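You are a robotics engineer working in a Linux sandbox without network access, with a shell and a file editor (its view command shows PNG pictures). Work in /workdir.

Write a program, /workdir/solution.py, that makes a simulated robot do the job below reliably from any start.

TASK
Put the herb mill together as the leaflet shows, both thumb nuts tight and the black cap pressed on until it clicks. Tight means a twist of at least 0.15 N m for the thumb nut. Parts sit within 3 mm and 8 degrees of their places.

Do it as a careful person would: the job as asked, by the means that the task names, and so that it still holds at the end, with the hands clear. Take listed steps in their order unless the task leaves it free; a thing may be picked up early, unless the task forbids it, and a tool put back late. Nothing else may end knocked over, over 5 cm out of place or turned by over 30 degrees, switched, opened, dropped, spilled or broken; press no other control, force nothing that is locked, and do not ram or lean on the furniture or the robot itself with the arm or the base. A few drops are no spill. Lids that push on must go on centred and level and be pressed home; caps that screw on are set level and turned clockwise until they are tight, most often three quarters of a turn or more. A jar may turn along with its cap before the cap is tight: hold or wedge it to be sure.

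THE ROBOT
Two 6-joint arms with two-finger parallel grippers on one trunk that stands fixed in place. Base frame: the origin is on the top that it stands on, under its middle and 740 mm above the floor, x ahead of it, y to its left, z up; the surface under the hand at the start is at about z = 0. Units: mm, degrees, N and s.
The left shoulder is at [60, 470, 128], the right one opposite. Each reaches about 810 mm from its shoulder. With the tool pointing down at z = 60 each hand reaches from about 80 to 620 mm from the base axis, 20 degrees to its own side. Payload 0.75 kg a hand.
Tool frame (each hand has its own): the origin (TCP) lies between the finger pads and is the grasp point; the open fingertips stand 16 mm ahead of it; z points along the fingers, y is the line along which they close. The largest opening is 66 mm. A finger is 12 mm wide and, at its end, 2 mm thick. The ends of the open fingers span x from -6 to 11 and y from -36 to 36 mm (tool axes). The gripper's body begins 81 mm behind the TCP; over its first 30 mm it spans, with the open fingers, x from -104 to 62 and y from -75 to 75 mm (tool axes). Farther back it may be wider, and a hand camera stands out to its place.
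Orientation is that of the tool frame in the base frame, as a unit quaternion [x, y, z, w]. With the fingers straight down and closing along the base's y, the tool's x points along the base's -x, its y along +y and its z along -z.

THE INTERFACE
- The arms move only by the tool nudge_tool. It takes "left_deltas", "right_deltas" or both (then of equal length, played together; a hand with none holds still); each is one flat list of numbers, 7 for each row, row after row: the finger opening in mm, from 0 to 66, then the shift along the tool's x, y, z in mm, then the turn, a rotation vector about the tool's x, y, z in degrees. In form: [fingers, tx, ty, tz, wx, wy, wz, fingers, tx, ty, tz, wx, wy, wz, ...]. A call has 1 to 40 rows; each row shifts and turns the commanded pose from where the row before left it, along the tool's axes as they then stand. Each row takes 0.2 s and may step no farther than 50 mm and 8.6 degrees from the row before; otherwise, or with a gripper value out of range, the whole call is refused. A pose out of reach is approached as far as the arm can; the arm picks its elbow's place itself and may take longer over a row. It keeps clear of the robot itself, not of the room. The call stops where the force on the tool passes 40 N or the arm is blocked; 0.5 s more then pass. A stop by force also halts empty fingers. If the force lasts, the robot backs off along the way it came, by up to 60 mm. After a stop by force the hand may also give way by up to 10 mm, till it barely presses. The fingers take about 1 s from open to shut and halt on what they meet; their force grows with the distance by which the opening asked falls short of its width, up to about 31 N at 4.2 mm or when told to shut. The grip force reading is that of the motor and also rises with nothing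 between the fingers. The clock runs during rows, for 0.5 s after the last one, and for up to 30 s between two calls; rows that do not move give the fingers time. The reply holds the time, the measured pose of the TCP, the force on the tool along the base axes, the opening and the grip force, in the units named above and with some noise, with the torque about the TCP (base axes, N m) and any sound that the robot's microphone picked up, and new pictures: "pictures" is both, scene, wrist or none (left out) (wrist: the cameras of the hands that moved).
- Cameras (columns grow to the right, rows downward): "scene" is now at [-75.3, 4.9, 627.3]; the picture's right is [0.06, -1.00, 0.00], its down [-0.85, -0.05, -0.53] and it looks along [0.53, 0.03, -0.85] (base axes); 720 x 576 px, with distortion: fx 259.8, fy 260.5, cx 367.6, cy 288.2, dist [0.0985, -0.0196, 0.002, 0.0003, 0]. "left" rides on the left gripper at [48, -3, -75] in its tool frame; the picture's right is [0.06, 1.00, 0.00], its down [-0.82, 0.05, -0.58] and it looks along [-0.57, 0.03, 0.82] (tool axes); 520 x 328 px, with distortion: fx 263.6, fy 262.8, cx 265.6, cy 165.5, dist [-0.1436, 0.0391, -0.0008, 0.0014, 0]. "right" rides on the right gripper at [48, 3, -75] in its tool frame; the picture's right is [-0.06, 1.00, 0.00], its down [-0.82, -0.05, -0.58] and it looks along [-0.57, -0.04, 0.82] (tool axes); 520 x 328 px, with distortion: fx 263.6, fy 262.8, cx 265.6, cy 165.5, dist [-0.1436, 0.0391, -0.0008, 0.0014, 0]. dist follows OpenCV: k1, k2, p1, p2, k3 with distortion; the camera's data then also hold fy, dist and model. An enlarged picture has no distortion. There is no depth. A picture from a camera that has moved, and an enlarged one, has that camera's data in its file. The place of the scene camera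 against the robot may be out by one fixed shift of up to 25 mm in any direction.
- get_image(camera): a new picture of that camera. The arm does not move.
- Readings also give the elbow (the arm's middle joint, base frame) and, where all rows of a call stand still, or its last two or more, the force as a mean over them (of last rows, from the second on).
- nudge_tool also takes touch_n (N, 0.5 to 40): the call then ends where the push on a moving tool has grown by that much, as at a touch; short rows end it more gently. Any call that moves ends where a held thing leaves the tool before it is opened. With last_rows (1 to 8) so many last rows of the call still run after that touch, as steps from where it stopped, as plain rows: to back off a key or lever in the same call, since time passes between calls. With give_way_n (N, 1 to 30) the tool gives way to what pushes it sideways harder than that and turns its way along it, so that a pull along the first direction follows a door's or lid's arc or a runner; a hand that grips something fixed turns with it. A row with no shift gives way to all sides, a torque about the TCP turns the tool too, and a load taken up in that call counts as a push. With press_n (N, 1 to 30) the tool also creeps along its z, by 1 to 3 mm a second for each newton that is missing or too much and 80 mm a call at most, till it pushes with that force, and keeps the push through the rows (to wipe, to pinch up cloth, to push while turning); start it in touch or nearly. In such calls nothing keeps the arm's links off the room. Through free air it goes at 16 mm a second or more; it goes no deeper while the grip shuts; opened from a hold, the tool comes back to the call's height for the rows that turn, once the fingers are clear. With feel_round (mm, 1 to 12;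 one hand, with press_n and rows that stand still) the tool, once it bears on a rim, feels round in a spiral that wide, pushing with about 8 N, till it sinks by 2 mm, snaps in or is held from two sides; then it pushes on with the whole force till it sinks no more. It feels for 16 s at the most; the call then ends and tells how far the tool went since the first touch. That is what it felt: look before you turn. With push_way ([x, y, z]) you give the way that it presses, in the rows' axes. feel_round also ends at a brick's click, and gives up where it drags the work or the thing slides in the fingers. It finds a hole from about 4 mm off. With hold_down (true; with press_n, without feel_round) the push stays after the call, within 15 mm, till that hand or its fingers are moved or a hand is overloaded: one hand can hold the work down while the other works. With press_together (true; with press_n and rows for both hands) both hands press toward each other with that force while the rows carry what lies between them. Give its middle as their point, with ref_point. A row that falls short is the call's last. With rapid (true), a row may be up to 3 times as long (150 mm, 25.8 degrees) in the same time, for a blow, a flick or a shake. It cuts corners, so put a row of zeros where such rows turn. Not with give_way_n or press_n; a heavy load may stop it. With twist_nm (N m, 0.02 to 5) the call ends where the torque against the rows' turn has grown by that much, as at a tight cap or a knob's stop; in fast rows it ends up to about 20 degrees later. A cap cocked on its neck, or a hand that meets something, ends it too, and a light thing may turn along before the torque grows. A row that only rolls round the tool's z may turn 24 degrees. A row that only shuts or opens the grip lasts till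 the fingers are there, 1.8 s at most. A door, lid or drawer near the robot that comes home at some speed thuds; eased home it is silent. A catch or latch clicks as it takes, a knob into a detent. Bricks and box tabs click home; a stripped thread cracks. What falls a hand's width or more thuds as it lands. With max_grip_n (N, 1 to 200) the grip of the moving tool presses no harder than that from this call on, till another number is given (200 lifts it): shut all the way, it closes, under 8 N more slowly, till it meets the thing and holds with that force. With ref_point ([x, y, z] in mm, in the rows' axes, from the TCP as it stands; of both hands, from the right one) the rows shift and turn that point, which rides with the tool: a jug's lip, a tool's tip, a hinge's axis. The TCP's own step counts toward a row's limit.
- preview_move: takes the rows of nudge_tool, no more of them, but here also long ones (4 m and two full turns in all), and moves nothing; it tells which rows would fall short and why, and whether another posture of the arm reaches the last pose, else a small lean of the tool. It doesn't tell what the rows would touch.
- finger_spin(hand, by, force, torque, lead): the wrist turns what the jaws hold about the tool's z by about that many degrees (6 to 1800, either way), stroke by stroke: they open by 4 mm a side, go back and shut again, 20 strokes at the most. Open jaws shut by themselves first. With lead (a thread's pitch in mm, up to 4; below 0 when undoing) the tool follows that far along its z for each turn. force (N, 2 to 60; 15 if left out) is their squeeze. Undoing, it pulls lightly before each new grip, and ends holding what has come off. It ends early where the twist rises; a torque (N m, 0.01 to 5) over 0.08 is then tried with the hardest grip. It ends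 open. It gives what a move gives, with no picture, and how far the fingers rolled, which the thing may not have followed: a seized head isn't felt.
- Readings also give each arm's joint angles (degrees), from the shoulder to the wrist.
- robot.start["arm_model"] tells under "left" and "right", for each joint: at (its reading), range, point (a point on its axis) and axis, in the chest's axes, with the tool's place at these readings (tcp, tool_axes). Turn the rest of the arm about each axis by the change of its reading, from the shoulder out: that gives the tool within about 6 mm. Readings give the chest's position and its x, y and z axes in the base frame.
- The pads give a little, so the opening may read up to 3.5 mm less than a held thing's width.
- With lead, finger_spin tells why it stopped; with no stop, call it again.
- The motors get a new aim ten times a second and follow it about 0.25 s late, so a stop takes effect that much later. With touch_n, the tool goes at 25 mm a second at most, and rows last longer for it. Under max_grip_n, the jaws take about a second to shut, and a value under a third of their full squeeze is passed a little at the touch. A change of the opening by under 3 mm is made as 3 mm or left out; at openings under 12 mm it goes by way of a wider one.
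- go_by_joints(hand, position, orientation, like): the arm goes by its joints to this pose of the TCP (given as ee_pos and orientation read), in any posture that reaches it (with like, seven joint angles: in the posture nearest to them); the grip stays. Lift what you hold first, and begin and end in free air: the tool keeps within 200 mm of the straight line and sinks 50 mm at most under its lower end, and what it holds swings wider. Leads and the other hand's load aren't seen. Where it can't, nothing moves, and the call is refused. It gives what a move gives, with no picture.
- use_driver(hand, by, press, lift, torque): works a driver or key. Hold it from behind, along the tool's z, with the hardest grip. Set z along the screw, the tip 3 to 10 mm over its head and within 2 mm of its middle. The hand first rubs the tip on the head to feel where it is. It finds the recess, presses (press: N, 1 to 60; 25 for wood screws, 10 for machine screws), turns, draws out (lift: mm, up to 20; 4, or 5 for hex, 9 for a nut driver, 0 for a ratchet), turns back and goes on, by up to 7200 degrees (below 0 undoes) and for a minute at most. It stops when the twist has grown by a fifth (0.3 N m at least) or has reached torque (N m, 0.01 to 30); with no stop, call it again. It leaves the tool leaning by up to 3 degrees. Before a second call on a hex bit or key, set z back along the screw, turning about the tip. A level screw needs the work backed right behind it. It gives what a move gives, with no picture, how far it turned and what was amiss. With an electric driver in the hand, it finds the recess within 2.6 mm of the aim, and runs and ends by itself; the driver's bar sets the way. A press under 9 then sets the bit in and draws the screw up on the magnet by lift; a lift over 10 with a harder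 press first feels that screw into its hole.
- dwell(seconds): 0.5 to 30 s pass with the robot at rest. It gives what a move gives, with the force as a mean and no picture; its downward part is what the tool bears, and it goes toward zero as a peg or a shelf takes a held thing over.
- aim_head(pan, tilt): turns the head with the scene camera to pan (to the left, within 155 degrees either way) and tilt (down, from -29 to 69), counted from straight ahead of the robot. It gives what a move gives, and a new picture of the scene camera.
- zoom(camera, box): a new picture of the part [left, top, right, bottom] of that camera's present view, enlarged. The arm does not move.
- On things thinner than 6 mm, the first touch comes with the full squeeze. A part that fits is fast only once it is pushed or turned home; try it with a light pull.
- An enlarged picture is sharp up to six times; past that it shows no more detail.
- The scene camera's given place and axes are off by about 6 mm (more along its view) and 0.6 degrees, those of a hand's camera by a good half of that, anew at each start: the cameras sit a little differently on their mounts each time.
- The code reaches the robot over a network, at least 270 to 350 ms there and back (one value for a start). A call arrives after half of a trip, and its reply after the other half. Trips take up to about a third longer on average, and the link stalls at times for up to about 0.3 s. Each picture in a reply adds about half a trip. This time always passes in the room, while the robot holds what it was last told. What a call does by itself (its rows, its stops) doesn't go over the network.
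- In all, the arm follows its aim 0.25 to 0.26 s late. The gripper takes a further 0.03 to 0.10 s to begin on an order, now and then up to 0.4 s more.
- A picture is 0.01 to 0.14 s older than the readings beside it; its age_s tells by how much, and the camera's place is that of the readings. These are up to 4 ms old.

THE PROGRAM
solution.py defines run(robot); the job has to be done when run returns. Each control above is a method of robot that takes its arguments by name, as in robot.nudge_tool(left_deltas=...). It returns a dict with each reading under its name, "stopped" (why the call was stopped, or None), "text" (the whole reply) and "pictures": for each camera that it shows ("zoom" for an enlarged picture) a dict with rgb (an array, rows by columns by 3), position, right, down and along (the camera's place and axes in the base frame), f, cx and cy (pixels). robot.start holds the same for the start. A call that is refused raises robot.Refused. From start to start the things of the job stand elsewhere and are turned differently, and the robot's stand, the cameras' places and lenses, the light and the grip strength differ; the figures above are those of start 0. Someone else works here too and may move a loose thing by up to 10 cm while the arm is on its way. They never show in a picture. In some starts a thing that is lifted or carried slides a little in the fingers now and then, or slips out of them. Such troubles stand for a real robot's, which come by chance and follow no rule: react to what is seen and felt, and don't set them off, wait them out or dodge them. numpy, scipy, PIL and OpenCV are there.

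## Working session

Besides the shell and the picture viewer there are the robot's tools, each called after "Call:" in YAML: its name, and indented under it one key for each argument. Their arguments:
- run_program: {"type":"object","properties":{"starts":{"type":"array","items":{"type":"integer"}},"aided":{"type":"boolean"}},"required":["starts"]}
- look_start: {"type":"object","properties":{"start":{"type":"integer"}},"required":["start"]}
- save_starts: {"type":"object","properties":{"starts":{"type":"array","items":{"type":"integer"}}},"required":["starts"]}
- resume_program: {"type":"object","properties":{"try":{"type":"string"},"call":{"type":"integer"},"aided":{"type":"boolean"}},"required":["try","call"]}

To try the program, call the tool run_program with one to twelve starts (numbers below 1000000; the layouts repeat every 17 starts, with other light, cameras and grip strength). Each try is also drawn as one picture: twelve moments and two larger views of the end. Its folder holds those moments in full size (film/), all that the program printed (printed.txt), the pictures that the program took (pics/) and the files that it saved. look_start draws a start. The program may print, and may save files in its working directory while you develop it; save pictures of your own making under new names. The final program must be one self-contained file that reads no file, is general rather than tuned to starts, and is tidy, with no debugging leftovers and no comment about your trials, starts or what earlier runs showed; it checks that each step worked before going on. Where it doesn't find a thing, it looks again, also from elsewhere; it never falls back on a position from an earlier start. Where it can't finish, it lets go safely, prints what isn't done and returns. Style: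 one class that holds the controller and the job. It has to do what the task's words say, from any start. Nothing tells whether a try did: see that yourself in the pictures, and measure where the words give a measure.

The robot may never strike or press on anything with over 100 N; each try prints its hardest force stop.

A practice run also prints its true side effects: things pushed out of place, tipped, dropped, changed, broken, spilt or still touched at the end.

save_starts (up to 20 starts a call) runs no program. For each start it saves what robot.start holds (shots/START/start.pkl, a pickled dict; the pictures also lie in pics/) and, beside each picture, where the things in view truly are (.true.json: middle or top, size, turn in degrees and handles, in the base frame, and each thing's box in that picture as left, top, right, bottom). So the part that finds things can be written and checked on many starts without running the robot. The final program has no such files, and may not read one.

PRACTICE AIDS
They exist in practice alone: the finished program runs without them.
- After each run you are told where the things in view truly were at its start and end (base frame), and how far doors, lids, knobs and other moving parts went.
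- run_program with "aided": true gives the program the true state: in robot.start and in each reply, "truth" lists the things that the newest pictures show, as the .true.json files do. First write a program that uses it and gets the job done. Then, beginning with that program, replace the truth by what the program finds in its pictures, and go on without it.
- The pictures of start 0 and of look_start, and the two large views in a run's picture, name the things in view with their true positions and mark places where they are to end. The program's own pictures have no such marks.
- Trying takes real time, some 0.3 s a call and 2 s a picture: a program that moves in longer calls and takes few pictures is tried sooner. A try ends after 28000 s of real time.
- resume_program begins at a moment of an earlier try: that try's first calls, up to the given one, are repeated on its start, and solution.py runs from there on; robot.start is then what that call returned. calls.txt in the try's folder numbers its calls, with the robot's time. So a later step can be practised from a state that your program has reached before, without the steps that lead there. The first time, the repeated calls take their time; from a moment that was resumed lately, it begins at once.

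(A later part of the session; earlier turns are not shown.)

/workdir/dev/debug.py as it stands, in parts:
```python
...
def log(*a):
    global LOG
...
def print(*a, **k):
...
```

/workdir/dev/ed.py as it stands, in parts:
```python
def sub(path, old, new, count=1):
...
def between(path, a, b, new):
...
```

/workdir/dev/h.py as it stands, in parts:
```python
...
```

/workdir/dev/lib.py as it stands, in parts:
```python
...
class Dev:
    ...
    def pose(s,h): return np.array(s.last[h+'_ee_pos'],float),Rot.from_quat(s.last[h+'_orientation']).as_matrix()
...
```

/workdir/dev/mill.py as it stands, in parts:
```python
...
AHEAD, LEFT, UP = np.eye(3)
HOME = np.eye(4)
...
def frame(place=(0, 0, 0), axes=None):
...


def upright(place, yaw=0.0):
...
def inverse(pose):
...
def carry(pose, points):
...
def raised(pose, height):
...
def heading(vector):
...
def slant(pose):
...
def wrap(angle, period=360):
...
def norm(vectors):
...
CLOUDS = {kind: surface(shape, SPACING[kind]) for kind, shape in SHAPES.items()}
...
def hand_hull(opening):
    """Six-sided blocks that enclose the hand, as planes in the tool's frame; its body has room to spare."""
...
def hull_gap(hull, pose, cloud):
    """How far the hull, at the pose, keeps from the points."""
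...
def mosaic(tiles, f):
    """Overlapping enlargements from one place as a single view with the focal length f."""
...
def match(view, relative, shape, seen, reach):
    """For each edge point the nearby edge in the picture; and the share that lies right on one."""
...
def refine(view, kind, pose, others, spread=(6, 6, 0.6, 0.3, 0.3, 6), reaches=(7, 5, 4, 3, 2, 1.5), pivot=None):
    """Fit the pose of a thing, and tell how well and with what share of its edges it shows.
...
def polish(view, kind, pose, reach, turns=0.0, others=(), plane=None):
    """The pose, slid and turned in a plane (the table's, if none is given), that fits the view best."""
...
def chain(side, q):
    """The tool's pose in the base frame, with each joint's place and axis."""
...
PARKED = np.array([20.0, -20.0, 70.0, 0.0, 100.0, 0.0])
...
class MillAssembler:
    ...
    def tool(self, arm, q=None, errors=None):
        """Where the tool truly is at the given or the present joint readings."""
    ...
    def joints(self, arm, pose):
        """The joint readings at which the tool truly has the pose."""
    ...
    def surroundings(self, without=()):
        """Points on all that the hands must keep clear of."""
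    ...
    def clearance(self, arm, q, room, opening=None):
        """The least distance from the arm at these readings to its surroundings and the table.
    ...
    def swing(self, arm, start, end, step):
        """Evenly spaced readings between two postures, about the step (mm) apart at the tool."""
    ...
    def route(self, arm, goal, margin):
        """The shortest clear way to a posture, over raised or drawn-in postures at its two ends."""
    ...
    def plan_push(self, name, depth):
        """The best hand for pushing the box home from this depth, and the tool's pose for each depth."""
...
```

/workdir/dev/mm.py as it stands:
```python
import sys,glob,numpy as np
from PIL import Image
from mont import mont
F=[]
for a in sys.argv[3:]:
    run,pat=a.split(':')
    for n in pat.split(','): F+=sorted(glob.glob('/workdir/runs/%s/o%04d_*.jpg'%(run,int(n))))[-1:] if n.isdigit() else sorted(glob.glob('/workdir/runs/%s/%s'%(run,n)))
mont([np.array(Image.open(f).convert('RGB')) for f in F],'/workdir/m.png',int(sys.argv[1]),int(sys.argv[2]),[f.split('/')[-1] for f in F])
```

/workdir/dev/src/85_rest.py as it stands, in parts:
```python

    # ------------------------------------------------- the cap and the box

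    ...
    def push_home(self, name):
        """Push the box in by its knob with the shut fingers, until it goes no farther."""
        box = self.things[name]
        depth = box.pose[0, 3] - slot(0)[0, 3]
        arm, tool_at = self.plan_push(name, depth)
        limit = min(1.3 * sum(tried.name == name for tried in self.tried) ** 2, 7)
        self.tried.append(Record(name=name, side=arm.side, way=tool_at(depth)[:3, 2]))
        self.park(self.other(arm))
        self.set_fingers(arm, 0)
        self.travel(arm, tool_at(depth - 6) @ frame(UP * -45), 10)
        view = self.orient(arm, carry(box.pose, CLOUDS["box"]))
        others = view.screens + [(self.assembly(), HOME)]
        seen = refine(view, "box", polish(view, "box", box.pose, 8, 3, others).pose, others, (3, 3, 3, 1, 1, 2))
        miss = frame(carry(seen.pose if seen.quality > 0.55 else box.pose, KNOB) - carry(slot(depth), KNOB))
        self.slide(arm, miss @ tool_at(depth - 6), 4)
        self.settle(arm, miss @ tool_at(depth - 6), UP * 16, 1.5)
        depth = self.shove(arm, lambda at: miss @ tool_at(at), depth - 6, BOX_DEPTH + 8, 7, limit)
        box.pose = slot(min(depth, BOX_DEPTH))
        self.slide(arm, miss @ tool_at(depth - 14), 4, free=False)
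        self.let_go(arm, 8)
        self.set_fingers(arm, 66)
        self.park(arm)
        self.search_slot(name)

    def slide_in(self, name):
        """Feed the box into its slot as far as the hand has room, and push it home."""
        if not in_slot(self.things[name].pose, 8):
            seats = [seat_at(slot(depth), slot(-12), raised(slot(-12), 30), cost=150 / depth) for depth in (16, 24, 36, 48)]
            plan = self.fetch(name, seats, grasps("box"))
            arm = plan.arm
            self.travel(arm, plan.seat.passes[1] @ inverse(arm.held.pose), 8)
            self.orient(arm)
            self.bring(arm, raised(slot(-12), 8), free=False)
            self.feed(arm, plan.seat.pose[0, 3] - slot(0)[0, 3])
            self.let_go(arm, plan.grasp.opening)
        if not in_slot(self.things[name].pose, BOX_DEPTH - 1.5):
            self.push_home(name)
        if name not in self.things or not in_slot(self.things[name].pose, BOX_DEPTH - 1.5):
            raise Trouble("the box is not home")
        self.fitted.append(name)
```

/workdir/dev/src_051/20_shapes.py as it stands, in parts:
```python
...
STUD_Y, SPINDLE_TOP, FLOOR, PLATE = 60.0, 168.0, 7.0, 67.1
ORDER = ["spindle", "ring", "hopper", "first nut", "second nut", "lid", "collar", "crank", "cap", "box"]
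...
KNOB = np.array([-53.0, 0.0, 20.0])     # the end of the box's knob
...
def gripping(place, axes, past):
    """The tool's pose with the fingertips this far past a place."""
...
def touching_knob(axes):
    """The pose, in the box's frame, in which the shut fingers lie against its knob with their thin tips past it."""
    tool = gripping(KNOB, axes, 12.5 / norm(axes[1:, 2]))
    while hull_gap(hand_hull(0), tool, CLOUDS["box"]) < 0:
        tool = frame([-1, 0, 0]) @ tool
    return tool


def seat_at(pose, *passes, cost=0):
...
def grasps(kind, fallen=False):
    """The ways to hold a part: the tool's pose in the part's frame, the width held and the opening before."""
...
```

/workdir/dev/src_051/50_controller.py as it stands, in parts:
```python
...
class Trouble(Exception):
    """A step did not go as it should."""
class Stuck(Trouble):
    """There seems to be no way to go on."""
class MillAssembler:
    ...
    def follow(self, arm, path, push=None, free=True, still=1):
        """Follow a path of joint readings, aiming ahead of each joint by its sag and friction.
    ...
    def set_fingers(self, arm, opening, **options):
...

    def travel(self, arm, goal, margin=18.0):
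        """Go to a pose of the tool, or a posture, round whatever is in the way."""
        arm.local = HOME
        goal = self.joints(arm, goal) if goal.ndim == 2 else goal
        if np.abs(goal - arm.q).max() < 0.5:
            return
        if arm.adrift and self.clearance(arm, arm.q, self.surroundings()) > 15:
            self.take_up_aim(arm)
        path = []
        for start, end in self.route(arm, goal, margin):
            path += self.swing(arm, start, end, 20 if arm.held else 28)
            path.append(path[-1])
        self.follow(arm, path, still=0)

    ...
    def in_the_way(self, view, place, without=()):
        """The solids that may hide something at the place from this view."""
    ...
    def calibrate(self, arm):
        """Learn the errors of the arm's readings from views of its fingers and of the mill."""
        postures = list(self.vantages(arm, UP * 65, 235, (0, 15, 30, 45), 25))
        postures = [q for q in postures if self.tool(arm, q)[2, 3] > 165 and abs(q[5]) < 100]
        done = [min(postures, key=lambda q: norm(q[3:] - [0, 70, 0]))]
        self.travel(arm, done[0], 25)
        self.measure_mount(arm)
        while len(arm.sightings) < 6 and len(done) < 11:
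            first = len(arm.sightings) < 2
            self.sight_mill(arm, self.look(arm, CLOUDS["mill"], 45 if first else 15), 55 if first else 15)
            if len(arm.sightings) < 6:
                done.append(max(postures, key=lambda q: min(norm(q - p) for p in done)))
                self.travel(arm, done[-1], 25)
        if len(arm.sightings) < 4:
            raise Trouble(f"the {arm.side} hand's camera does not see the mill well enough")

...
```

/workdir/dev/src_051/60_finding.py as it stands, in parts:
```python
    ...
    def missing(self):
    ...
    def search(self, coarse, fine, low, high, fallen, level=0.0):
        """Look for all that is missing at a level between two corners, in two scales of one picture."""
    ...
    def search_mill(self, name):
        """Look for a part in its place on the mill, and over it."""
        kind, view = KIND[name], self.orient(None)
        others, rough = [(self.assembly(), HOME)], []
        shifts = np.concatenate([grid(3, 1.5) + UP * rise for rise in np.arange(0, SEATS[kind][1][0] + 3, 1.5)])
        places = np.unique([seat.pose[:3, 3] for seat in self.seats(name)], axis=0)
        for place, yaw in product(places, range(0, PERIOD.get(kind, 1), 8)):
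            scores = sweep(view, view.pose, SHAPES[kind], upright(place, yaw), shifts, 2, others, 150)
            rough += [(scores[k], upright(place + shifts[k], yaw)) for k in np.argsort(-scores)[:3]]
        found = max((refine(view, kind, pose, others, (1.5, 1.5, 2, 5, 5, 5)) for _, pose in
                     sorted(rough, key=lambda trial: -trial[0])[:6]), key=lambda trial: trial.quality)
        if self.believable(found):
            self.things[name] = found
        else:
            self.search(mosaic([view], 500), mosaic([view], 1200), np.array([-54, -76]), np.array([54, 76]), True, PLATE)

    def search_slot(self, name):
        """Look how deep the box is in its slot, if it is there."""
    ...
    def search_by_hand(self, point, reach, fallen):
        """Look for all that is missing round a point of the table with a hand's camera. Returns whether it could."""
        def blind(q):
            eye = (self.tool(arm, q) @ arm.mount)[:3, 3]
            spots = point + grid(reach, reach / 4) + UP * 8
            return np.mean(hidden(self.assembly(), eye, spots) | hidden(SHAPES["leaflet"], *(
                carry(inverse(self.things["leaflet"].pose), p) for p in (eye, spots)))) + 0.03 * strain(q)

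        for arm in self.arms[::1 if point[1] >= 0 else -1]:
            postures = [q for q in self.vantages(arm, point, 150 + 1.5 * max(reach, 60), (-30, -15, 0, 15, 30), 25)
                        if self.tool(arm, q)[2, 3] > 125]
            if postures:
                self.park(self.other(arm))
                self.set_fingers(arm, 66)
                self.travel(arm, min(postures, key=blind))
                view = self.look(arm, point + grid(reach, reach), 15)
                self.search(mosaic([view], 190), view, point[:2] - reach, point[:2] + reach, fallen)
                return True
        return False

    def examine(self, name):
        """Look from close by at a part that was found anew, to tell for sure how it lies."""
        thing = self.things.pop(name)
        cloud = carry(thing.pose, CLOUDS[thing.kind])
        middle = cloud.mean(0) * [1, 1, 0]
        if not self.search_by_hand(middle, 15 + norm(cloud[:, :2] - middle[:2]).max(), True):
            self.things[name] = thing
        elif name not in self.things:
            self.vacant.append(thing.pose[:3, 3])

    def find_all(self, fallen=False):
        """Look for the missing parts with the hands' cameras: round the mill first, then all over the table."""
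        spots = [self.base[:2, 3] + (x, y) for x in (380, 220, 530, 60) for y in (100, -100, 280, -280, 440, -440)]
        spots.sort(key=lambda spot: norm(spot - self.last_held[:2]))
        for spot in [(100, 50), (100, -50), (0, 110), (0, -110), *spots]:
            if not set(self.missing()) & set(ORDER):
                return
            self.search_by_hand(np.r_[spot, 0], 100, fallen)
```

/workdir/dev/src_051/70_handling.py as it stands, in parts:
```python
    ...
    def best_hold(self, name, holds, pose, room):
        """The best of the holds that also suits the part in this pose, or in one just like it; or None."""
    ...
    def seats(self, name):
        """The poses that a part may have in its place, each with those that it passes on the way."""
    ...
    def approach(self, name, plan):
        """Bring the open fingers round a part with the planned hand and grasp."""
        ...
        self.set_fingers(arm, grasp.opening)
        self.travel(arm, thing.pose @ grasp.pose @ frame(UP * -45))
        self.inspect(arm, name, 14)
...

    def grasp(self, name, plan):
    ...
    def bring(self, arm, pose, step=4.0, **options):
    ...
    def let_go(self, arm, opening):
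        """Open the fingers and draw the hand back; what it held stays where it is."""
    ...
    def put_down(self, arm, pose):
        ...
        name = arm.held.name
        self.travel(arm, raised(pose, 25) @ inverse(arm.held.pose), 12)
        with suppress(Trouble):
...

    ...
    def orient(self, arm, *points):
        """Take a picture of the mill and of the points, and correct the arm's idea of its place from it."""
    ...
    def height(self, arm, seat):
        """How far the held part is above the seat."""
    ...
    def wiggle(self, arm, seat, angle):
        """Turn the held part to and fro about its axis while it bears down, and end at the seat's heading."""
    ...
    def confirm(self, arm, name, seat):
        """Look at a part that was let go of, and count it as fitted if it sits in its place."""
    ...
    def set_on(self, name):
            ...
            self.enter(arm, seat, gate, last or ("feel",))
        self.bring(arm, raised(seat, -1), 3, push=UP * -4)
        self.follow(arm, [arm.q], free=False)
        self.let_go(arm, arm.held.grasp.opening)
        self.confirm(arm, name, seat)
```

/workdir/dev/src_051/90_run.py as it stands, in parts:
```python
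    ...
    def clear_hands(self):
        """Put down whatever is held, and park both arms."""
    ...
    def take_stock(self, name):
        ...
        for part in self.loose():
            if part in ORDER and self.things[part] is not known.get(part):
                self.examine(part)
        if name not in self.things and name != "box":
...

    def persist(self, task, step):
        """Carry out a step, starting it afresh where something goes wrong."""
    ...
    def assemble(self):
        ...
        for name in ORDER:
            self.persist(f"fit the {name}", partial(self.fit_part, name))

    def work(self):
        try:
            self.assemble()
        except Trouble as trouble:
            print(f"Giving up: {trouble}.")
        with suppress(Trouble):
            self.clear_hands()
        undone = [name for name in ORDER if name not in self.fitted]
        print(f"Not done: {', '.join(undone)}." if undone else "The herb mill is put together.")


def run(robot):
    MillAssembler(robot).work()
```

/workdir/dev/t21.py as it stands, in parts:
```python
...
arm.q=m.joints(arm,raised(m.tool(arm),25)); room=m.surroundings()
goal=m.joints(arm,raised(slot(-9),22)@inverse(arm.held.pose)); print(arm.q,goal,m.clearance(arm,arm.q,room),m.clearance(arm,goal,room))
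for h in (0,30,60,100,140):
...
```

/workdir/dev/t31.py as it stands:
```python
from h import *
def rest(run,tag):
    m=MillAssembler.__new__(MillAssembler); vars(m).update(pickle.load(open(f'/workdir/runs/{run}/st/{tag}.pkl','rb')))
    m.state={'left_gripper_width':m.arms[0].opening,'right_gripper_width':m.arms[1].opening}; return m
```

```bash
cd /workdir/runs/051_start40; sed -n 326,400p log.txt | cut -c1-170 | grep -v "regard\|inspect"; ls o0*orient* | tail -12; cd /workdir/dev; python3 mm.py 4 400 "051_start40:$(cd ../runs/051_start40; ls o0*orient* | tail -8 | tr '\n' ',' | sed 's/,$//')"
```

```text
 #545 settle t1308 [  0.   -0.  171.1] t0.4 y74.4 F [-1.3  2.5 -0.6] Mz 0.03 w 16.9 lag [ 0.3 -0.3 -0.7 -0.1 -0.2 -0. ]
 #546 descend t1311 [  0.8  -0.1 163.8] t1.0 y74.3 F [-0.6  0.9  2.2] Mz -0.01 w 16.9 lag [ 0.3 -0.  -0.5 -0.1  0.1  0.1]
  #548 nudge_tool heard: snap
 #551 let_go t1320 tool [  3.4  21.  222.8] F [ 0.6 -0.9 -2.6] Mz 0.01 w 31.9 lag [-0.1 -1.4 -1.  -0.1 -0.1  0.1]
 #552 orient q 0.89 [ 0.05 -1.09 -0.11  0.3  -0.03 -0.11]
 #552 confirm cap q 0.96/1.00 [ -0.    0.2 160.4] t0.3 y75.0 | true [  0.   0. 162.] t0 y-141
=== checkpoint cap call 552 clock 1320.2 cpu 111
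PLAN box left cost 16.8 lean 28 to [ 99. 264.   0.] w 58 [array([ 24.,  -4., 142.,  28.,  62.,  39.]), array([ 31.,  19., 108., -23.,  69., -45.])]
 #558 settle t1340 tool [-105.1  247.6   33.3] F [0.5 0.8 2.3] Mz 0.00 w 65.8 lag [ 0.7  0.1 -0.   0.3 -0.3  0.3]
 #564 bring t1355 [100.5 262.   -1.7] t0.5 y-90.6 F [ 0.3 -0.7  1.2] Mz 0.00 w 56.9 lag [ 0.  -0.1 -0.2 -0.1  0.1  0.5]
 #566 let_go t1360 tool [100.6 253.4  72.4] F [ 0.1  0.2 -2.7] Mz 0.00 w 66.0 lag [ 0.4 -1.4 -0.9  0.1  0.3 -0.6]
PLAN box left cost 15.0 lean 21 to [-78.   0.   7.] w 8.2 [array([12., 24., 95.,  6., 81., 12.]), array([ 66.,   6., 122.,  16.,  33., 148.])]
 #575 settle t1378 tool [121.6 295.2  45.7] F [-1.1  0.5 -0.9] Mz 0.04 w 20.2 lag [ 0.  -1.  -0.4  0.1  0.1 -0.1]
 #581 orient q 0.50 [ 0.38 -0.99  0.22 -0.08 -0.04 -0.2 ]
 #582 bring t1399 [-112.3   -0.7   14.4] t0.0 y-0.3 F [ 0.  -0.1  2.1] Mz 0.04 w 6.9 lag [-0.  -0.2 -0.4 -0.4 -0.2  0.7]
 #583 bring t1401 [-107.2    0.2   11.7] t0.5 y0.1 F [-1.5  2.   0.6] Mz -0.05 w 6.9 lag [-0.2 -0.  -1.1  0.4 -0.1 -0.4]
 #584 orient q 0.59 [-0.06 -0.18  0.91 -0.04  0.16 -0.02]
 #588 settle t1406 [-108.6    0.3   10.8] t1.2 y0.1 F [-0.5  0.  -0.9] Mz -0.02 w 6.9 lag [-0.1 -0.6 -0.8  0.4  0.  -0.1]
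 #589 descend t1409 [-110.2    0.3    5.8] t1.8 y0.0 F [-0.4  2.3  2.7] Mz -0.01 w 6.9 lag [-0.1  0.  -0.6 -0.2  0.1  0.4]
 #595 push 1.2 tip [-113.1   13.2   38.6] F [-0.6, 0.9, 1.4] q [ 67.   5. 122.  17.  34. 149.]
 #596 push 0.7 tip [-105.9   12.4   38.1] F [-2.0, 3.8, 0.2] q [ 65.   6. 121.  17.  34. 147.]
 #599 let_go t1424 tool [-103.    32.6   96.6] F [-0.4 -0.4 -2.9] Mz -0.05 w 19.9 lag [-0.2 -1.3 -0.8  0.5 -0.   0. ]
 #603 orient q 0.00 [-2.64 -4.51 -1.78  0.    0.    0.  ]
 #603 push_home box q 0.96/0.34 [-75.5   0.7   7.6] t0.3 y1.3 | true [-74.  -1.   8.] t0 y1
 #604 settle t1447 tool [-146.9    0.5   32. ] F [ 0.2 -0.2  1.6] Mz 0.03 w 0.0 lag [ 0.3  0.  -0.2  0.3 -0.3 -0.1]
 #609 push 1.2 tip [-127.2   -4.2   15.4] F [-6.2, 2.3, 3.8] q [  73.   10.  119.    6.   32. -134.]
 #613 let_go t1462 tool [-139.1   17.2   72.2] F [ 0.2 -0.6 -3.4] Mz -0.03 w 8.1 lag [-0.2 -1.2 -0.8  0.2 -0.3  0. ]
 #616 orient q 0.78 [ 0.46 -0.23  0.56  0.03  0.06 -0.03]
 #616 search_slot box q 0.94/0.60 [-60.9  -1.5   7.1] t0.4 y3.3 | true [-61.  -2.   8.] t0 y3
 #616 search_slot box q 0.95/0.60 [-61.   -1.5   7.2] t0.4 y3.2 | true [-61.  -2.   8.] t0 y3
 #616 search_slot box q 0.94/0.60 [-60.8  -1.4   6.9] t0.4 y3.3 | true [-61.  -2.   8.] t0 y3
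 #616 search_slot box q 0.66/0.55 [-52.1  -1.    7.2] t1.2 y3.3 | true [-61.  -2.   8.] t0 y3
 #616 search_slot box q 0.68/0.64 [-68.2  -1.9   7.1] t1.3 y3.2 | true [-61.  -2.   8.] t0 y3
 #616 search_slot box q 0.95/0.60 [-60.8  -1.5   7. ] t0.5 y3.2 | true [-61.  -2.   8.] t0 y3
PRINT Attempt 1 to fit the box failed: the box is not home.
=== checkpoint trouble616 call 616 clock 1470.8 cpu 134
 #617 orient q 0.78 [ 0.48 -0.27  0.58  0.03  0.06 -0.02]
 #617 search_slot box q 0.94/0.60 [-61.   -1.5   7.1] t0.4 y3.3 | true [-61.  -2.   8.] t0 y3
 #617 search_slot box q 0.94/0.60 [-61.   -1.5   7.2] t0.4 y3.2 | true [-61.  -2.   8.] t0 y3
 #617 search_slot box q 0.94/0.60 [-60.8  -1.5   6.9] t0.4 y3.3 | true [-61.  -2.   8.] t0 y3
 #617 search_slot box q 0.67/0.55 [-52.1  -1.    7.2] t1.1 y3.3 | true [-61.  -2.   8.] t0 y3
 #617 search_slot box q 0.68/0.64 [-68.2  -1.9   7.1] t1.3 y3.2 | true [-61.  -2.   8.] t0 y3
 #617 search_slot box q 0.94/0.60 [-60.8  -1.5   7. ] t0.5 y3.2 | true [-61.  -2.   8.] t0 y3
STOCK {'spindle rest': '[  69.3 -159.6    0. ] t0.1 y-0.1', 'box': '[-60.9  -1.5   7.2] t0.4 y3.3'} missing []
=== checkpoint stock623 call 623 clock 1470.8 cpu 139
 #626 orient q 0.80 [ 0.04 -1.67 -0.08  0.05 -0.08 -0.01]
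 #626 push_home box q 0.95/0.35 [-62.8  -1.5   7.6] t0.4 y3.3 | true [-61.  -2.   8.] t0 y3
 #627 settle t1504 tool [-134.1   -4.6   31. ] F [0.6 0.1 0.6] Mz -0.08 w 0.0 lag [ 0.5 -0.1 -0.1  0.1 -0.1  0.2]
 #630 push 1.2 tip [-127.    -4.5   13.4] F [-4.8, -0.4, -0.7] q [  73.   14.  112.    5.   43. -127.]
 #631 push 2.4 tip [-126.7   -4.6   13.5] F [-6.0, 0.4, -0.4] q [  73.   14.  112.    5.   43. -127.]
 #632 push 3.6 tip [-107.    -2.4   14.9] F [0.0, -0.2, -2.3] q [  71.   14.  112.    3.   42. -127.]
 #633 push 2.3 tip [-88.5  -7.5  18.2] F [1.5, -4.1, -1.2] q [  73.   12.  117.  -13.   33. -126.]
 #634 push 1.6 tip [-75.   -7.7  17.9] F [1.0, -3.3, -0.5] q [  74.   11.  121.  -29.   26. -120.]
 #635 push 1.1 tip [-71.4 -11.9  17.6] F [-4.9, -0.4, 5.7] q [  74.   11.  122.  -34.   23. -120.]
 #636 push 1.1 tip [-71.3 -11.8  17.6] F [-4.1, 0.8, 3.9] q [  74.   11.  122.  -34.   24. -119.]
 #637 push 2.3 tip [-71.3 -11.7  17.6] F [-6.6, 2.8, 5.5] q [  74.   11.  122.  -34.   24. -119.]
 #638 push 3.5 tip [-71.2 -11.5  17.4] F [-9.0, 2.0, 4.8] q [  74.   11.  121.  -33.   24. -120.]
 #639 push 4.7 tip [-71.  -11.4  17.4] F [-10.8, 0.1, 6.0] q [  74.   11.  121.  -33.   24. -120.]
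 #643 let_go t1528 tool [-105.7    8.7   73. ] F [ 0.3 -3.3 -1.4] Mz 0.02 w 8.1 lag [ 0.3 -1.3  0.1 -0.4 -0.1  0.1]
 #647 orient q 0.74 [-0.13  0.4   0.19 -0.02 -0.   -0.03]
 #647 search_slot box q 0.83/0.30 [-14.2   0.    6.9] t0.4 y0.5 | true [-15.   0.   8.] t0 y1
 #647 search_slot box q 0.77/0.30 [-14.8   1.7   6.8] t1.3 y2.6 | true [-15.   0.   8.] t0 y1
o0520_orient.jpg
o0529_orient.jpg
o0540_orient.jpg
o0542_orient.jpg
o0552_orient.jpg
o0581_orient.jpg
o0584_orient.jpg
o0603_orient.jpg
o0616_orient.jpg
o0617_orient.jpg
o0626_orient.jpg
o0647_orient.jpg
```

View /workdir/m.png

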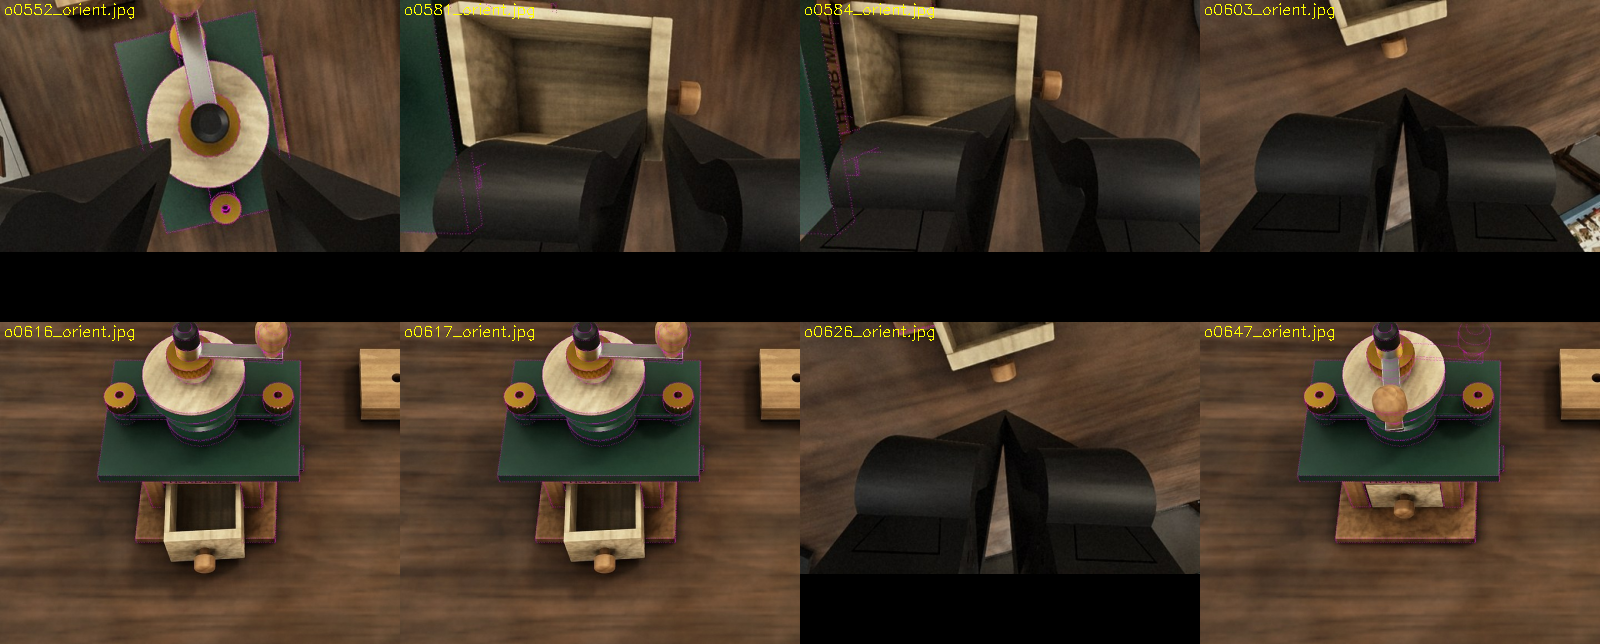

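```bash
cd /workdir/dev; sed -n 624,627p ../runs/051_start40/calls.txt | cut -c1-300;  sed -n 640,647p ../runs/051_start40/calls.txt | cut -c1-200; cat > t37.py <<'E'
from t31 import *
m=rest('051_start40','stock623'); box=m.things['box']; d=box.pose[0,3]+102
arm,tool_at=m.plan_push('box',d); arm.opening=0; m.state[arm.side+'_gripper_width']=0
def show(goal,margin):
  for a,b in m.route(arm,goal,margin):
    print('leg',a.round(),b.round())
    for q in m.swing(arm,a,b,40):
        T=m.tool(arm,q); cr=carry(m.things['crank'].pose,CLOUDS['crank']).astype(np.float32)
        P=carry(m.base,chain(arm.side,q).points)
        print('  ',T[:3,3].round(),'gap crank %.0f all %.0f'%(hull_gap(hand_hull(int(arm.opening)),T,cr),m.clearance(arm,q,m.surroundings())),'wrist',P[4].round(),'elbow',P[2].round())
show(m.joints(arm,tool_at(d-6)@frame(UP*-45)),10)
m=rest('051_start40','643'); arm=m.arms[0]; arm.opening=66; m.state['left_gripper_width']=66; arm.local=HOME; show(PARKED,18)
E
python3 t37.py
```

```text
624 1492.3 s nudge_tool
625 1499.1 s nudge_tool
626 1499.4 s zoom
627 1503.6 s nudge_tool
640 1521.0 s nudge_tool
641 1523.1 s nudge_tool
642 1524.6 s nudge_tool
643 1527.7 s nudge_tool
644 1529.5 s nudge_tool
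645 1538.5 s nudge_tool
646 1539.8 s nudge_tool
647 1540.1 s zoom
leg [ 20. -20.  70.  -0. 100.  -0.] [  71.    9.  110.    9.   53. -125.]
   [ 43. 270. 427.] gap crank 30 all 30 wrist [-29. 291. 605.] elbow [-253.  389.  432.]
   [ 51. 243. 406.] gap crank 30 all 30 wrist [-14. 270. 586.] elbow [-244.  387.  433.]
   [ 55. 216. 384.] gap crank 30 all 30 wrist [ -2. 247. 566.] elbow [-234.  383.  433.]
   [ 55. 189. 360.] gap crank 30 all 30 wrist [  6. 223. 545.] elbow [-225.  378.  434.]
   [ 52. 162. 336.] gap crank 30 all 30 wrist [ 11. 199. 522.] elbow [-217.  372.  434.]
   [ 46. 136. 310.] gap crank 30 all 30 wrist [ 13. 175. 499.] elbow [-209.  365.  433.]
   [ 35. 112. 285.] gap crank 30 all 30 wrist [ 11. 151. 475.] elbow [-203.  358.  433.]
   [ 22.  89. 259.] gap crank 30 all 30 wrist [  6. 128. 450.] elbow [-197.  349.  432.]
   [  6.  69. 232.] gap crank 30 all 30 wrist [ -3. 107. 425.] elbow [-192.  340.  430.]
   [-13.  51. 205.] gap crank 30 all 28 wrist [-14.  88. 399.] elbow [-189.  330.  429.]
   [-33.  36. 179.] gap crank 29 all 21 wrist [-28.  70. 374.] elbow [-186.  320.  427.]
   [-56.  24. 152.] gap crank 27 all 14 wrist [-44.  55. 348.] elbow [-185.  309.  424.]
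   [-80.  15. 126.] gap crank 30 all 23 wrist [-62.  43. 323.] elbow [-184.  298.  422.]
   [-105.   10.  100.] gap crank 25 all 19 wrist [-82.  33. 298.] elbow [-185.  287.  419.]
   [-131.    8.   75.] gap crank 30 all 20 wrist [-103.   26.  273.] elbow [-188.  276.  415.]
leg [  76.    4.  119.  -17.   37. -127.] [  76.   -1.  113.  -13.   48. -132.]
   [-105.    9.  103.] gap crank 30 all 24 wrist [-141.   51.  288.] elbow [-205.  310.  426.]
   [-106.   10.  133.] gap crank 30 all 30 wrist [-141.   53.  318.] elbow [-208.  323.  429.]
leg [  76.   -1.  113.  -13.   48. -132.] [ 20. -20.  70.   0. 100.   0.]
   [-82.  17. 154.] gap crank 30 all 30 wrist [-121.   58.  338.] elbow [-207.  330.  430.]
   [-60.  26. 174.] gap crank 30 all 30 wrist [-102.   65.  358.] elbow [-206.  337.  431.]
   [-39.  37. 195.] gap crank 30 all 23 wrist [-85.  75. 379.] elbow [-207.  344.  432.]
   [-20.  50. 216.] gap crank 30 all 30 wrist [-68.  87. 400.] elbow [-208.  350.  433.]
   [ -2.  66. 238.] gap crank 30 all 30 wrist [-53. 100. 420.] elbow [-210.  356.  433.]
   [ 13.  83. 259.] gap crank 30 all 30 wrist [-40. 116. 441.] elbow [-212.  362.  433.]
   [ 26. 102. 279.] gap crank 30 all 30 wrist [-30. 134. 461.] elbow [-215.  368.  434.]
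   [ 37. 122. 300.] gap crank 30 all 30 wrist [-21. 152. 481.] elbow [-219.  373.  434.]
   [ 46. 144. 320.] gap crank 30 all 30 wrist [-15. 172. 501.] elbow [-223.  377.  434.]
   [ 51. 166. 340.] gap crank 30 all 30 wrist [-12. 192. 521.] elbow [-228.  381.  434.]
   [ 55. 188. 360.] gap crank 30 all 30 wrist [-11. 213. 540.] elbow [-233.  385.  433.]
   [ 55. 211. 379.] gap crank 30 all 30 wrist [-13. 234. 558.] elbow [-239.  387.  433.]
   [ 53. 233. 397.] gap crank 30 all 30 wrist [-18. 255. 575.] elbow [-245.  390.  433.]
   [ 47. 255. 415.] gap crank 30 all 30 wrist [-26. 275. 592.] elbow [-252.  391.  432.]
   [ 40. 276. 432.] gap crank 30 all 30 wrist [-36. 294. 608.] elbow [-258.  392.  431.]
   [ 30. 297. 448.] gap crank 30 all 30 wrist [-49. 312. 623.] elbow [-265.  391.  430.]
```

```bash
cd /workdir/dev; cat > t36.py <<'E'
import glob,re,collections
H={'spindle':52.7,'ring':67.5,'hopper':76,'lid':124,'collar':139,'crank':149,'cap':161}
for f in sorted(glob.glob('/workdir/runs/046*/log.txt')+glob.glob('/workdir/runs/051*/log.txt')):
    name=None; last=None; done=False; L=open(f).readlines()
    for i,l in enumerate(L):
        if l.startswith('PLAN'): name=l.split()[1]; done=False
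        m=re.match(r' #\d+ (bring|descend|bear) t\d+ \[(.*?)\]',l)
        if m: last=float(m.group(2).split()[2])
        m=re.match(r' #\d+ confirm (\w+) q',l)
        if m and name in H and not done:
            done=True
            if last-H[name]>5 or (name=='crank' and last-H[name]>2): print(f,name); print(''.join(x[:165].rstrip()+'\n' for x in L[i-7:i+1] if 'orient' not in x))
E
python3 t36.py
```

```text
/workdir/runs/046_start17/log.txt crank
 #458 regard crank q 0.81/0.75 [  0.1   0.5 163.2] t0.5 y-89.8 | true [ -1.   0. 163.] t1 y-90
 #465 settle t1124 [  1.3   0.  162.2] t0.6 y-89.4 F [1.  1.5 0.3] Mz 0.04 w 16.0 lag [-0.  -1.4 -0.2  0.4 -0.5 -0.3]
 #466 descend t1127 [  0.8   0.6 159.1] t0.4 y-89.3 F [-0.8 -3.2  5.7] Mz 0.00 w 16.0 lag [-0.1 -0.   0.2  0.4 -0.2 -0.2]
 #468 bear t1133 [ -0.3   0.9 155.4] t0.6 y-90.2 F [2.1 2.8 1.8] Mz 0.02 w 15.2 lag [ 0.1 -1.4 -0.2  0.  -0.4 -0.1]
 #469 bring t1135 [ -0.4  -0.4 151.5] t0.7 y-89.7 F [4.3 6.7 5.3] Mz -0.06 w 15.2 lag [ 0.3 -1.   0.2 -0.2  0.4 -0.3]
 #472 let_go t1141 tool [ -9.3 -20.  206.2] F [ 0.   0.7 -2.4] Mz -0.05 w 30.2 lag [-0.2 -1.9 -1.2  0.1 -0.1 -0.2]
 #473 confirm crank q 0.39/0.71 [ -0.3  -0.  149.3] t4.6 y-92.3 | true [ -1.  -4. 141.] t8 y-94

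/workdir/runs/046_start23/log.txt hopper
 #152 regard hopper q 0.82/0.66 [-0.9 -2.6 94.5] t0.4 y89.8 | true [-1. -3. 94.] t1 y-90
 #152 regard hopper q 0.82/0.65 [-1.  -2.7 94.8] t0.2 y89.8 | true [-1. -3. 94.] t1 y-90
 #159 settle t343 [ 0.2 -0.7 92.9] t0.3 y89.8 F [ 1.4 -1.9 -0.3] Mz -0.01 w 18.6 lag [-0.2 -0.9 -0.7  0.6 -0.2 -0.3]
 #160 descend t346 [-0.7 -0.1 83.4] t1.5 y89.7 F [-0.9  0.8  1.9] Mz 0.06 w 9.0 lag [-0.1 -0.2 -0.5  0.2 -0.2 -0.1]
 #161 bring t348 [ 0.  -1.6 83.6] t0.8 y90.1 F [ 0.5 -1.2  8.8] Mz 0.00 w 9.0 lag [-0.4 -0.4  0.3  0.4 -0.6 -0.7]
 #164 let_go t354 tool [  5.4  13.7 192.5] F [-0.4 -0.6 -2.5] Mz -0.01 w 34.8 lag [-0.2 -1.6 -0.5  0.4 -0.7 -0.3]
 #165 confirm hopper q 0.88/0.87 [-0.6 -0.1 76.1] t1.0 y90.0 | true [ 0.  0. 76.] t0 y-89

/workdir/runs/046_start27/log.txt spindle
 #67 regard spindle q 0.76/1.00 [-0.8 -0.8 71. ] t0.2 y-45.4 | true [-1. -1. 71.] t1 y-119
 #67 regard spindle q 0.76/1.00 [-1.  -0.7 71. ] t0.4 y-45.4 | true [-1. -1. 71.] t1 y-119
 #72 settle t161 [ 0.3 -0.1 71.4] t0.4 y-45.6 F [-3.6  3.3 -1.4] Mz -0.01 w 9.1 lag [-0.1 -0.6 -0.8  0.6 -0.  -0.3]
 #73 descend t164 [-0.9  0.6 65.2] t1.2 y-45.8 F [-0.9  0.4 -0.1] Mz 0.03 w 9.1 lag [-0.1 -0.3 -0.4  0.3 -0.1 -0.2]
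 #74 bring t166 [ 1. -1. 60.] t0.8 y-44.9 F [ 0.8 -2.   0.6] Mz 0.06 w 9.1 lag [ 0.1 -0.9  0.2  0.1 -0.4 -0.5]
 #77 let_go t172 tool [  0.4  14.9 172.1] F [ 0.2 -0.1 -3. ] Mz -0.07 w 24.1 lag [-0.4 -1.7 -0.9  0.1 -0.   0.2]
 #78 confirm spindle q 0.78/1.00 [ 0.1  0.  53.1] t0.9 y-45.0 | true [ 0.  0. 53.] t0 y-118

/workdir/runs/046_start28/log.txt lid
 #401 regard lid q 0.92/0.79 [  0.3  -1.2 174.5] t0.1 y15.1 | true [  0.  -2. 174.] t1 y-3
 #401 regard lid q 0.92/0.79 [  0.3  -1.2 174.5] t0.1 y15.2 | true [  0.  -2. 174.] t1 y-3
 #405 settle t1014 [ -0.7   0.2 172. ] t1.0 y15.4 F [-0.9  3.  -1.7] Mz 0.00 w 24.4 lag [ 0.2 -1.1 -0.9  0.1 -0.   0.4]
 #406 descend t1016 [ -0.8   0.7 161.4] t2.5 y15.4 F [-0.9  3.  -0.3] Mz -0.02 w 24.4 lag [ 0.2 -0.4 -0.6 -0.1 -0.1  0.4]
 #407 bring t1020 [ -0.2   0.9 131.3] t0.6 y15.2 F [ 1.  -0.9  1.8] Mz 0.03 w 24.4 lag [-0.1 -0.4 -0.2  0.2 -0.2 -0.4]
 #410 let_go t1026 tool [  3.3  21.2 195.2] F [ 1.3 -0.7 -1.9] Mz -0.05 w 38.4 lag [-0.6 -1.5 -1.2  0.2  0.3  0. ]
 #411 confirm lid q 0.92/0.85 [ -0.   1. 125.] t1.1 y15.0 | true [  0.   1. 124.] t0 y-1

/workdir/runs/051_start31/log.txt crank
 #426 regard crank q 0.83/0.75 [  0.6   0.2 168.6] t0.8 y-89.8 | true [ -0.  -0. 169.] t1 y-90
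 #428 settle t1019 [  0.   -0.5 162. ] t0.3 y-89.9 F [-3.4 -8.2 -3.5] Mz 0.02 w 15.3 lag [ 0.1  0.2 -2.6 -0.   0.5  0.3]
 #429 descend t1021 [ -0.3  -0.1 156.4] t1.0 y-89.9 F [-0.3  0.3  3.7] Mz 0.02 w 15.3 lag [ 0.1  0.5 -2.  -0.1  0.5  0.2]
 #430 bring t1023 [ -0.3  -0.3 156.5] t0.9 y-90.2 F [1.2 2.8 4.9] Mz 0.01 w 15.3 lag [ 0.1 -0.2 -1.8 -0.2  0.8  0.4]
  #432 nudge_tool heard: thud
 #433 let_go t1029 tool [ -9.7 -19.  221.7] F [ 0.7  1.2 -2. ] Mz 0.00 w 30.3 lag [ 0.4 -1.  -2.7 -0.   0.6  0.2]
 #434 confirm crank q 0.23/0.63 [ -0.1  -0.1 148.5] t0.3 y-87.9 | true [-210.   67.  -20.] t161 y-88

/workdir/runs/051_start33/log.txt crank
 #461 regard crank q 0.95/0.25 [  1.2   0.4 162.6] t0.5 y-90.2 | true [ -1.   0. 162.] t1 y-89
 #461 regard crank q 0.95/0.25 [  1.3   0.3 162.4] t0.3 y-90.3 | true [ -1.   0. 162.] t1 y-89
 #466 settle t1148 [ -0.1   0.3 163.4] t0.6 y-89.8 F [ 0.3  0.3 -0.9] Mz -0.07 w 15.0 lag [-0.2 -1.2 -0.6  0.  -0.3  0.2]
 #467 descend t1151 [  0.3  -1.2 156.3] t1.1 y-89.7 F [ 1.1 -2.4  4.1] Mz -0.01 w 15.0 lag [-0.2 -0.2 -0.4 -0.1  0.2 -0. ]
 #468 bring t1153 [  0.3  -0.3 151.4] t0.6 y-90.0 F [ 3.3 -4.9  4.5] Mz 0.04 w 15.0 lag [-0.  -1.1  0.2  0.   0.1 -0.3]
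 #471 let_go t1159 tool [ -5.8  11.6 212.4] F [ 0.5  0.8 -2.2] Mz -0.01 w 30.0 lag [-0.3 -1.9 -1.1 -0.1  0.1  0.1]
 #472 confirm crank q 0.33/0.51 [ -0.1   0.  147.7] t1.8 y-90.0 | true [  0.  -2. 143.] t7 y-79

/workdir/runs/051_start35/log.txt collar
 #588 regard collar q 0.93/1.00 [  0.6  -0.7 174.9] t0.6 y90.1 | true [  1.  -1. 173.] t1 y-5
 #588 regard collar q 0.92/1.00 [  0.5  -0.4 174.7] t2.9 y90.1 | true [  1.  -1. 173.] t1 y-5
 #591 settle t1340 [ -0.3   0.5 171.8] t1.2 y89.6 F [-4.6  4.  -2.5] Mz 0.03 w 32.9 lag [-0.2 -0.6 -1.1  0.3 -0.3 -0.1]
 #592 descend t1343 [  1.   -0.1 164.6] t1.8 y89.4 F [-0.6  0.9 -0.2] Mz 0.03 w 32.7 lag [-0.1 -0.4 -0.8  0.1  0.1  0.2]
 #593 bring t1346 [ -0.3  -0.5 146.4] t1.0 y90.0 F [-0.5 -1.4  5.2] Mz -0.02 w 32.7 lag [-0.6 -0.2 -0.5 -0.   0.4 -0.2]
 #596 let_go t1352 tool [  2.1  24.4 208. ] F [-1.  -0.4 -2.2] Mz 0.02 w 47.7 lag [-0.5 -1.3 -1.7  0.1  0.4  0.3]
 #597 confirm collar q 0.92/0.90 [ -0.3   0.1 140.6] t0.8 y90.0 | true [  0.   0. 139.] t0 y-7
```

```bash
cd /workdir/dev; cat > e.py <<'E'
from ed import *
sub('20_shapes.py','''    """The pose, in the box's frame, in which the shut fingers lie against its knob with their thin tips past it."""
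    tool = gripping(KNOB, axes, 12.5 / norm(axes[1:, 2]))''','''    """The pose, in the box's frame, in which the shut fingers touch the end of its knob.

    Fingers that lean toward it lie against it with their sides, so that their thin tips do not dig in.
    """
    tool = gripping(KNOB, axes, np.clip(4 + 28 * axes[0, 2], 3, 13.5))''')
sub('85_rest.py','limit = min(1.3 * sum(tried.name == name for tried in self.tried) ** 2, 7)','limit = min(2.5 + 1.2 * sum(tried.name == name for tried in self.tried), 7)')
sub('85_rest.py','frame(UP * -45), 10)','frame(UP * -45))')
sub('50_controller.py','def travel(self, arm, goal, margin=18.0):','def travel(self, arm, goal):')
sub('50_controller.py','self.route(arm, goal, margin):','self.route(arm, goal, 14 if arm.held else 28):')
sub('50_controller.py','self.travel(arm, done[0], 25)','self.travel(arm, done[0])')
sub('50_controller.py','self.travel(arm, done[-1], 25)','self.travel(arm, done[-1])')
sub('70_handling.py','inverse(arm.held.pose), 12)','inverse(arm.held.pose))',9)
sub('85_rest.py','inverse(arm.held.pose), 8)','inverse(arm.held.pose))')
between('70_handling.py','''        self.bring(arm, raised(seat, -1), 3, push=UP * -4)''',None,'''        self.bring(arm, raised(seat, -1), 3, push=UP * -4)
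        for angle in {"hopper": (2.5, 2.5), "crank": (15, 33, 33)}.get(name, (8, 8)):
            if self.height(arm, seat) > 2.3:
                self.wiggle(arm, seat, angle)
        self.follow(arm, [arm.q], free=False)
        if name == "crank" and self.height(arm, seat) > 5:      # the other parts slide home by their weight
            raise Trouble("the crank sticks on the spindle")
        self.let_go(arm, arm.held.grasp.opening)
        self.confirm(arm, name, seat)
''')
sub('60_finding.py','''        else:
            self.search(mosaic([view], 500), mosaic([view], 1200), np.array([-54, -76]), np.array([54, 76]), True, PLATE)
''','')
sub('60_finding.py','''round a point of the table with a hand's camera. Returns whether it could."""''','''round a point, at its level, with a hand's camera. Returns whether it could."""''')
sub('60_finding.py','if self.tool(arm, q)[2, 3] > 125]','if self.tool(arm, q)[2, 3] > point[2] + 125]')
sub('60_finding.py','point[:2] + reach, fallen)','point[:2] + reach, fallen, point[2])')
between('60_finding.py','    def examine(self, name):',None,'''    def examine(self, name):
        """Look from close by at a part on the table, to tell for sure how it lies."""
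        thing = self.things.pop(name)
        cloud = carry(thing.pose, CLOUDS[thing.kind])
        middle = cloud.mean(0) * [1, 1, 0]
        if cloud[:, 2].min() > 12 or not self.search_by_hand(middle, 15 + norm(cloud[:, :2] - middle[:2]).max(), True):
            self.things[name] = thing
        elif name not in self.things:
            self.vacant.append(thing.pose[:3, 3])

    def find_all(self, fallen=False):
        """Look for the missing parts with the hands' cameras: round the mill first, then all over the table."""
        near = [((100, 50, 0), 100), ((100, -50, 0), 100), ((0, 110, 0), 100), ((0, -110, 0), 100)]
        near += [((0, y, PLATE), 52) for y in (40, -40) if fallen]
        far = [(np.r_[self.base[:2, 3] + (x, y), 0], 100)
               for x in (380, 220, 530, 60) for y in (100, -100, 280, -280, 440, -440)]
        for spots in (near, far):
            for spot, reach in sorted(spots, key=lambda entry: norm(entry[0] - self.last_held)):
                if set(self.missing()) & set(ORDER):
                    self.search_by_hand(np.array(spot, float), reach, fallen)
''')
sub('90_run.py','''            if part in ORDER and self.things[part] is not known.get(part):
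                self.examine(part)''','''            if part in ORDER and self.things[part] is not known.get(part) or part == name != "box":
                self.examine(part)''')
sub('85_rest.py','''        self.fitted.append(name)
''','''        self.fitted.append(name)

    def crank_offset(self, seat):
        """Look which way the fitted crank points, and tell the turn that it is short of its seat."""
        crank = self.things["crank"] = Record(kind="crank", pose=seat)
        view = self.orient(None)
        others = self.in_the_way(view, seat[:3, 3], ["crank"])
        found = refine(view, "crank", polish(view, "crank", seat, 1, 180, others, seat).pose, others, (0.6, 0.6, 1, 2, 2, 3))
        if found.quality < 0.5:
            raise Trouble("the crank does not show on the spindle")
        crank.pose = found.pose
        return wrap(heading(seat[:3, 0]) - heading(found.pose[:3, 0]))

    def point_crank(self, again):
        """Turn the crank by its knob until it points as in the leaflet, if it has swung aside."""
        seat = self.seats("crank")[0].pose
        choices = [grasp for grasp in grasps("crank", True) if grasp.width > 20 and slant(grasp.pose) > 140]
        for _ in range(7):
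            self.clear_hands()
            offset = self.crank_offset(seat)
            if abs(offset) < 4:
                return
            crank = self.things["crank"]
            arc = [upright([0, 0, 0], angle) for angle in np.linspace(0, np.clip(offset, -60, 60), 13)]
            holds = self.holds("crank", [seat_at(*[swing @ crank.pose for swing in arc[::-4]])], choices)
            plan = self.best_hold("crank", holds, crank.pose, self.surroundings(["crank"]))
            if not plan:
                raise Stuck("no hand can reach the crank's knob")
            self.approach("crank", plan)
            self.set_fingers(plan.arm, 0)
            self.follow(plan.arm, [self.joints(plan.arm, swing @ self.tool(plan.arm)) for swing in arc], free=False)
            crank.pose = arc[-1] @ crank.pose
            self.let_go(plan.arm, plan.grasp.opening)
        raise Trouble("the crank does not stay as it is turned")
''')
sub('85_rest.py','the cap and the box','the cap, the box and the crank'); 
sub('85_rest.py','# ------------------------------------------------- the cap','# -------------------------------------- the cap')
sub('90_run.py','''            self.persist(f"fit the {name}", partial(self.fit_part, name))
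''','''            self.persist(f"fit the {name}", partial(self.fit_part, name))
        self.persist("point the crank as in the leaflet", self.point_crank)
''')
between('90_run.py','    def work(self):','\n\ndef run(robot)','''    def work(self):
        try:
            self.assemble()
            print("The herb mill is put together.")
        except Trouble as trouble:
            undone = [name for name in ORDER if name not in self.fitted]
            print(f"Giving up: {trouble}. Parts not fitted: {', '.join(undone) or 'none'}.")
        with suppress(Trouble, self.robot.Refused):
            self.clear_hands()
''')
E
python3 e.py; grep -n "travel(" src/*; python3 build.py x9; python3 -c "
import sys; sys.path.insert(0,'.')
from h import *
print(len([g for g in grasps('crank', True) if g.width > 20 and slant(g.pose) > 140]))"
```

```text
src/50_controller.py:261:    def travel(self, arm, goal):
src/50_controller.py:277:            self.travel(arm, PARKED.copy())
src/50_controller.py:370:        self.travel(arm, done[0])
src/50_controller.py:377:                self.travel(arm, done[-1])
src/60_finding.py:126:                self.travel(arm, min(postures, key=blind))
src/70_handling.py:139:        self.travel(arm, thing.pose @ grasp.pose @ frame(UP * -45))
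src/70_handling.py:212:        self.travel(arm, raised(pose, 25) @ inverse(arm.held.pose))
src/70_handling.py:338:        self.travel(arm, raised(seat, self.over(name) - seat[2, 3]) @ inverse(arm.held.pose))
src/85_rest.py:82:        self.travel(arm, tool_at(depth - 6) @ frame(UP * -45))
src/85_rest.py:103:            self.travel(arm, plan.seat.passes[1] @ inverse(arm.held.pose))
84
```

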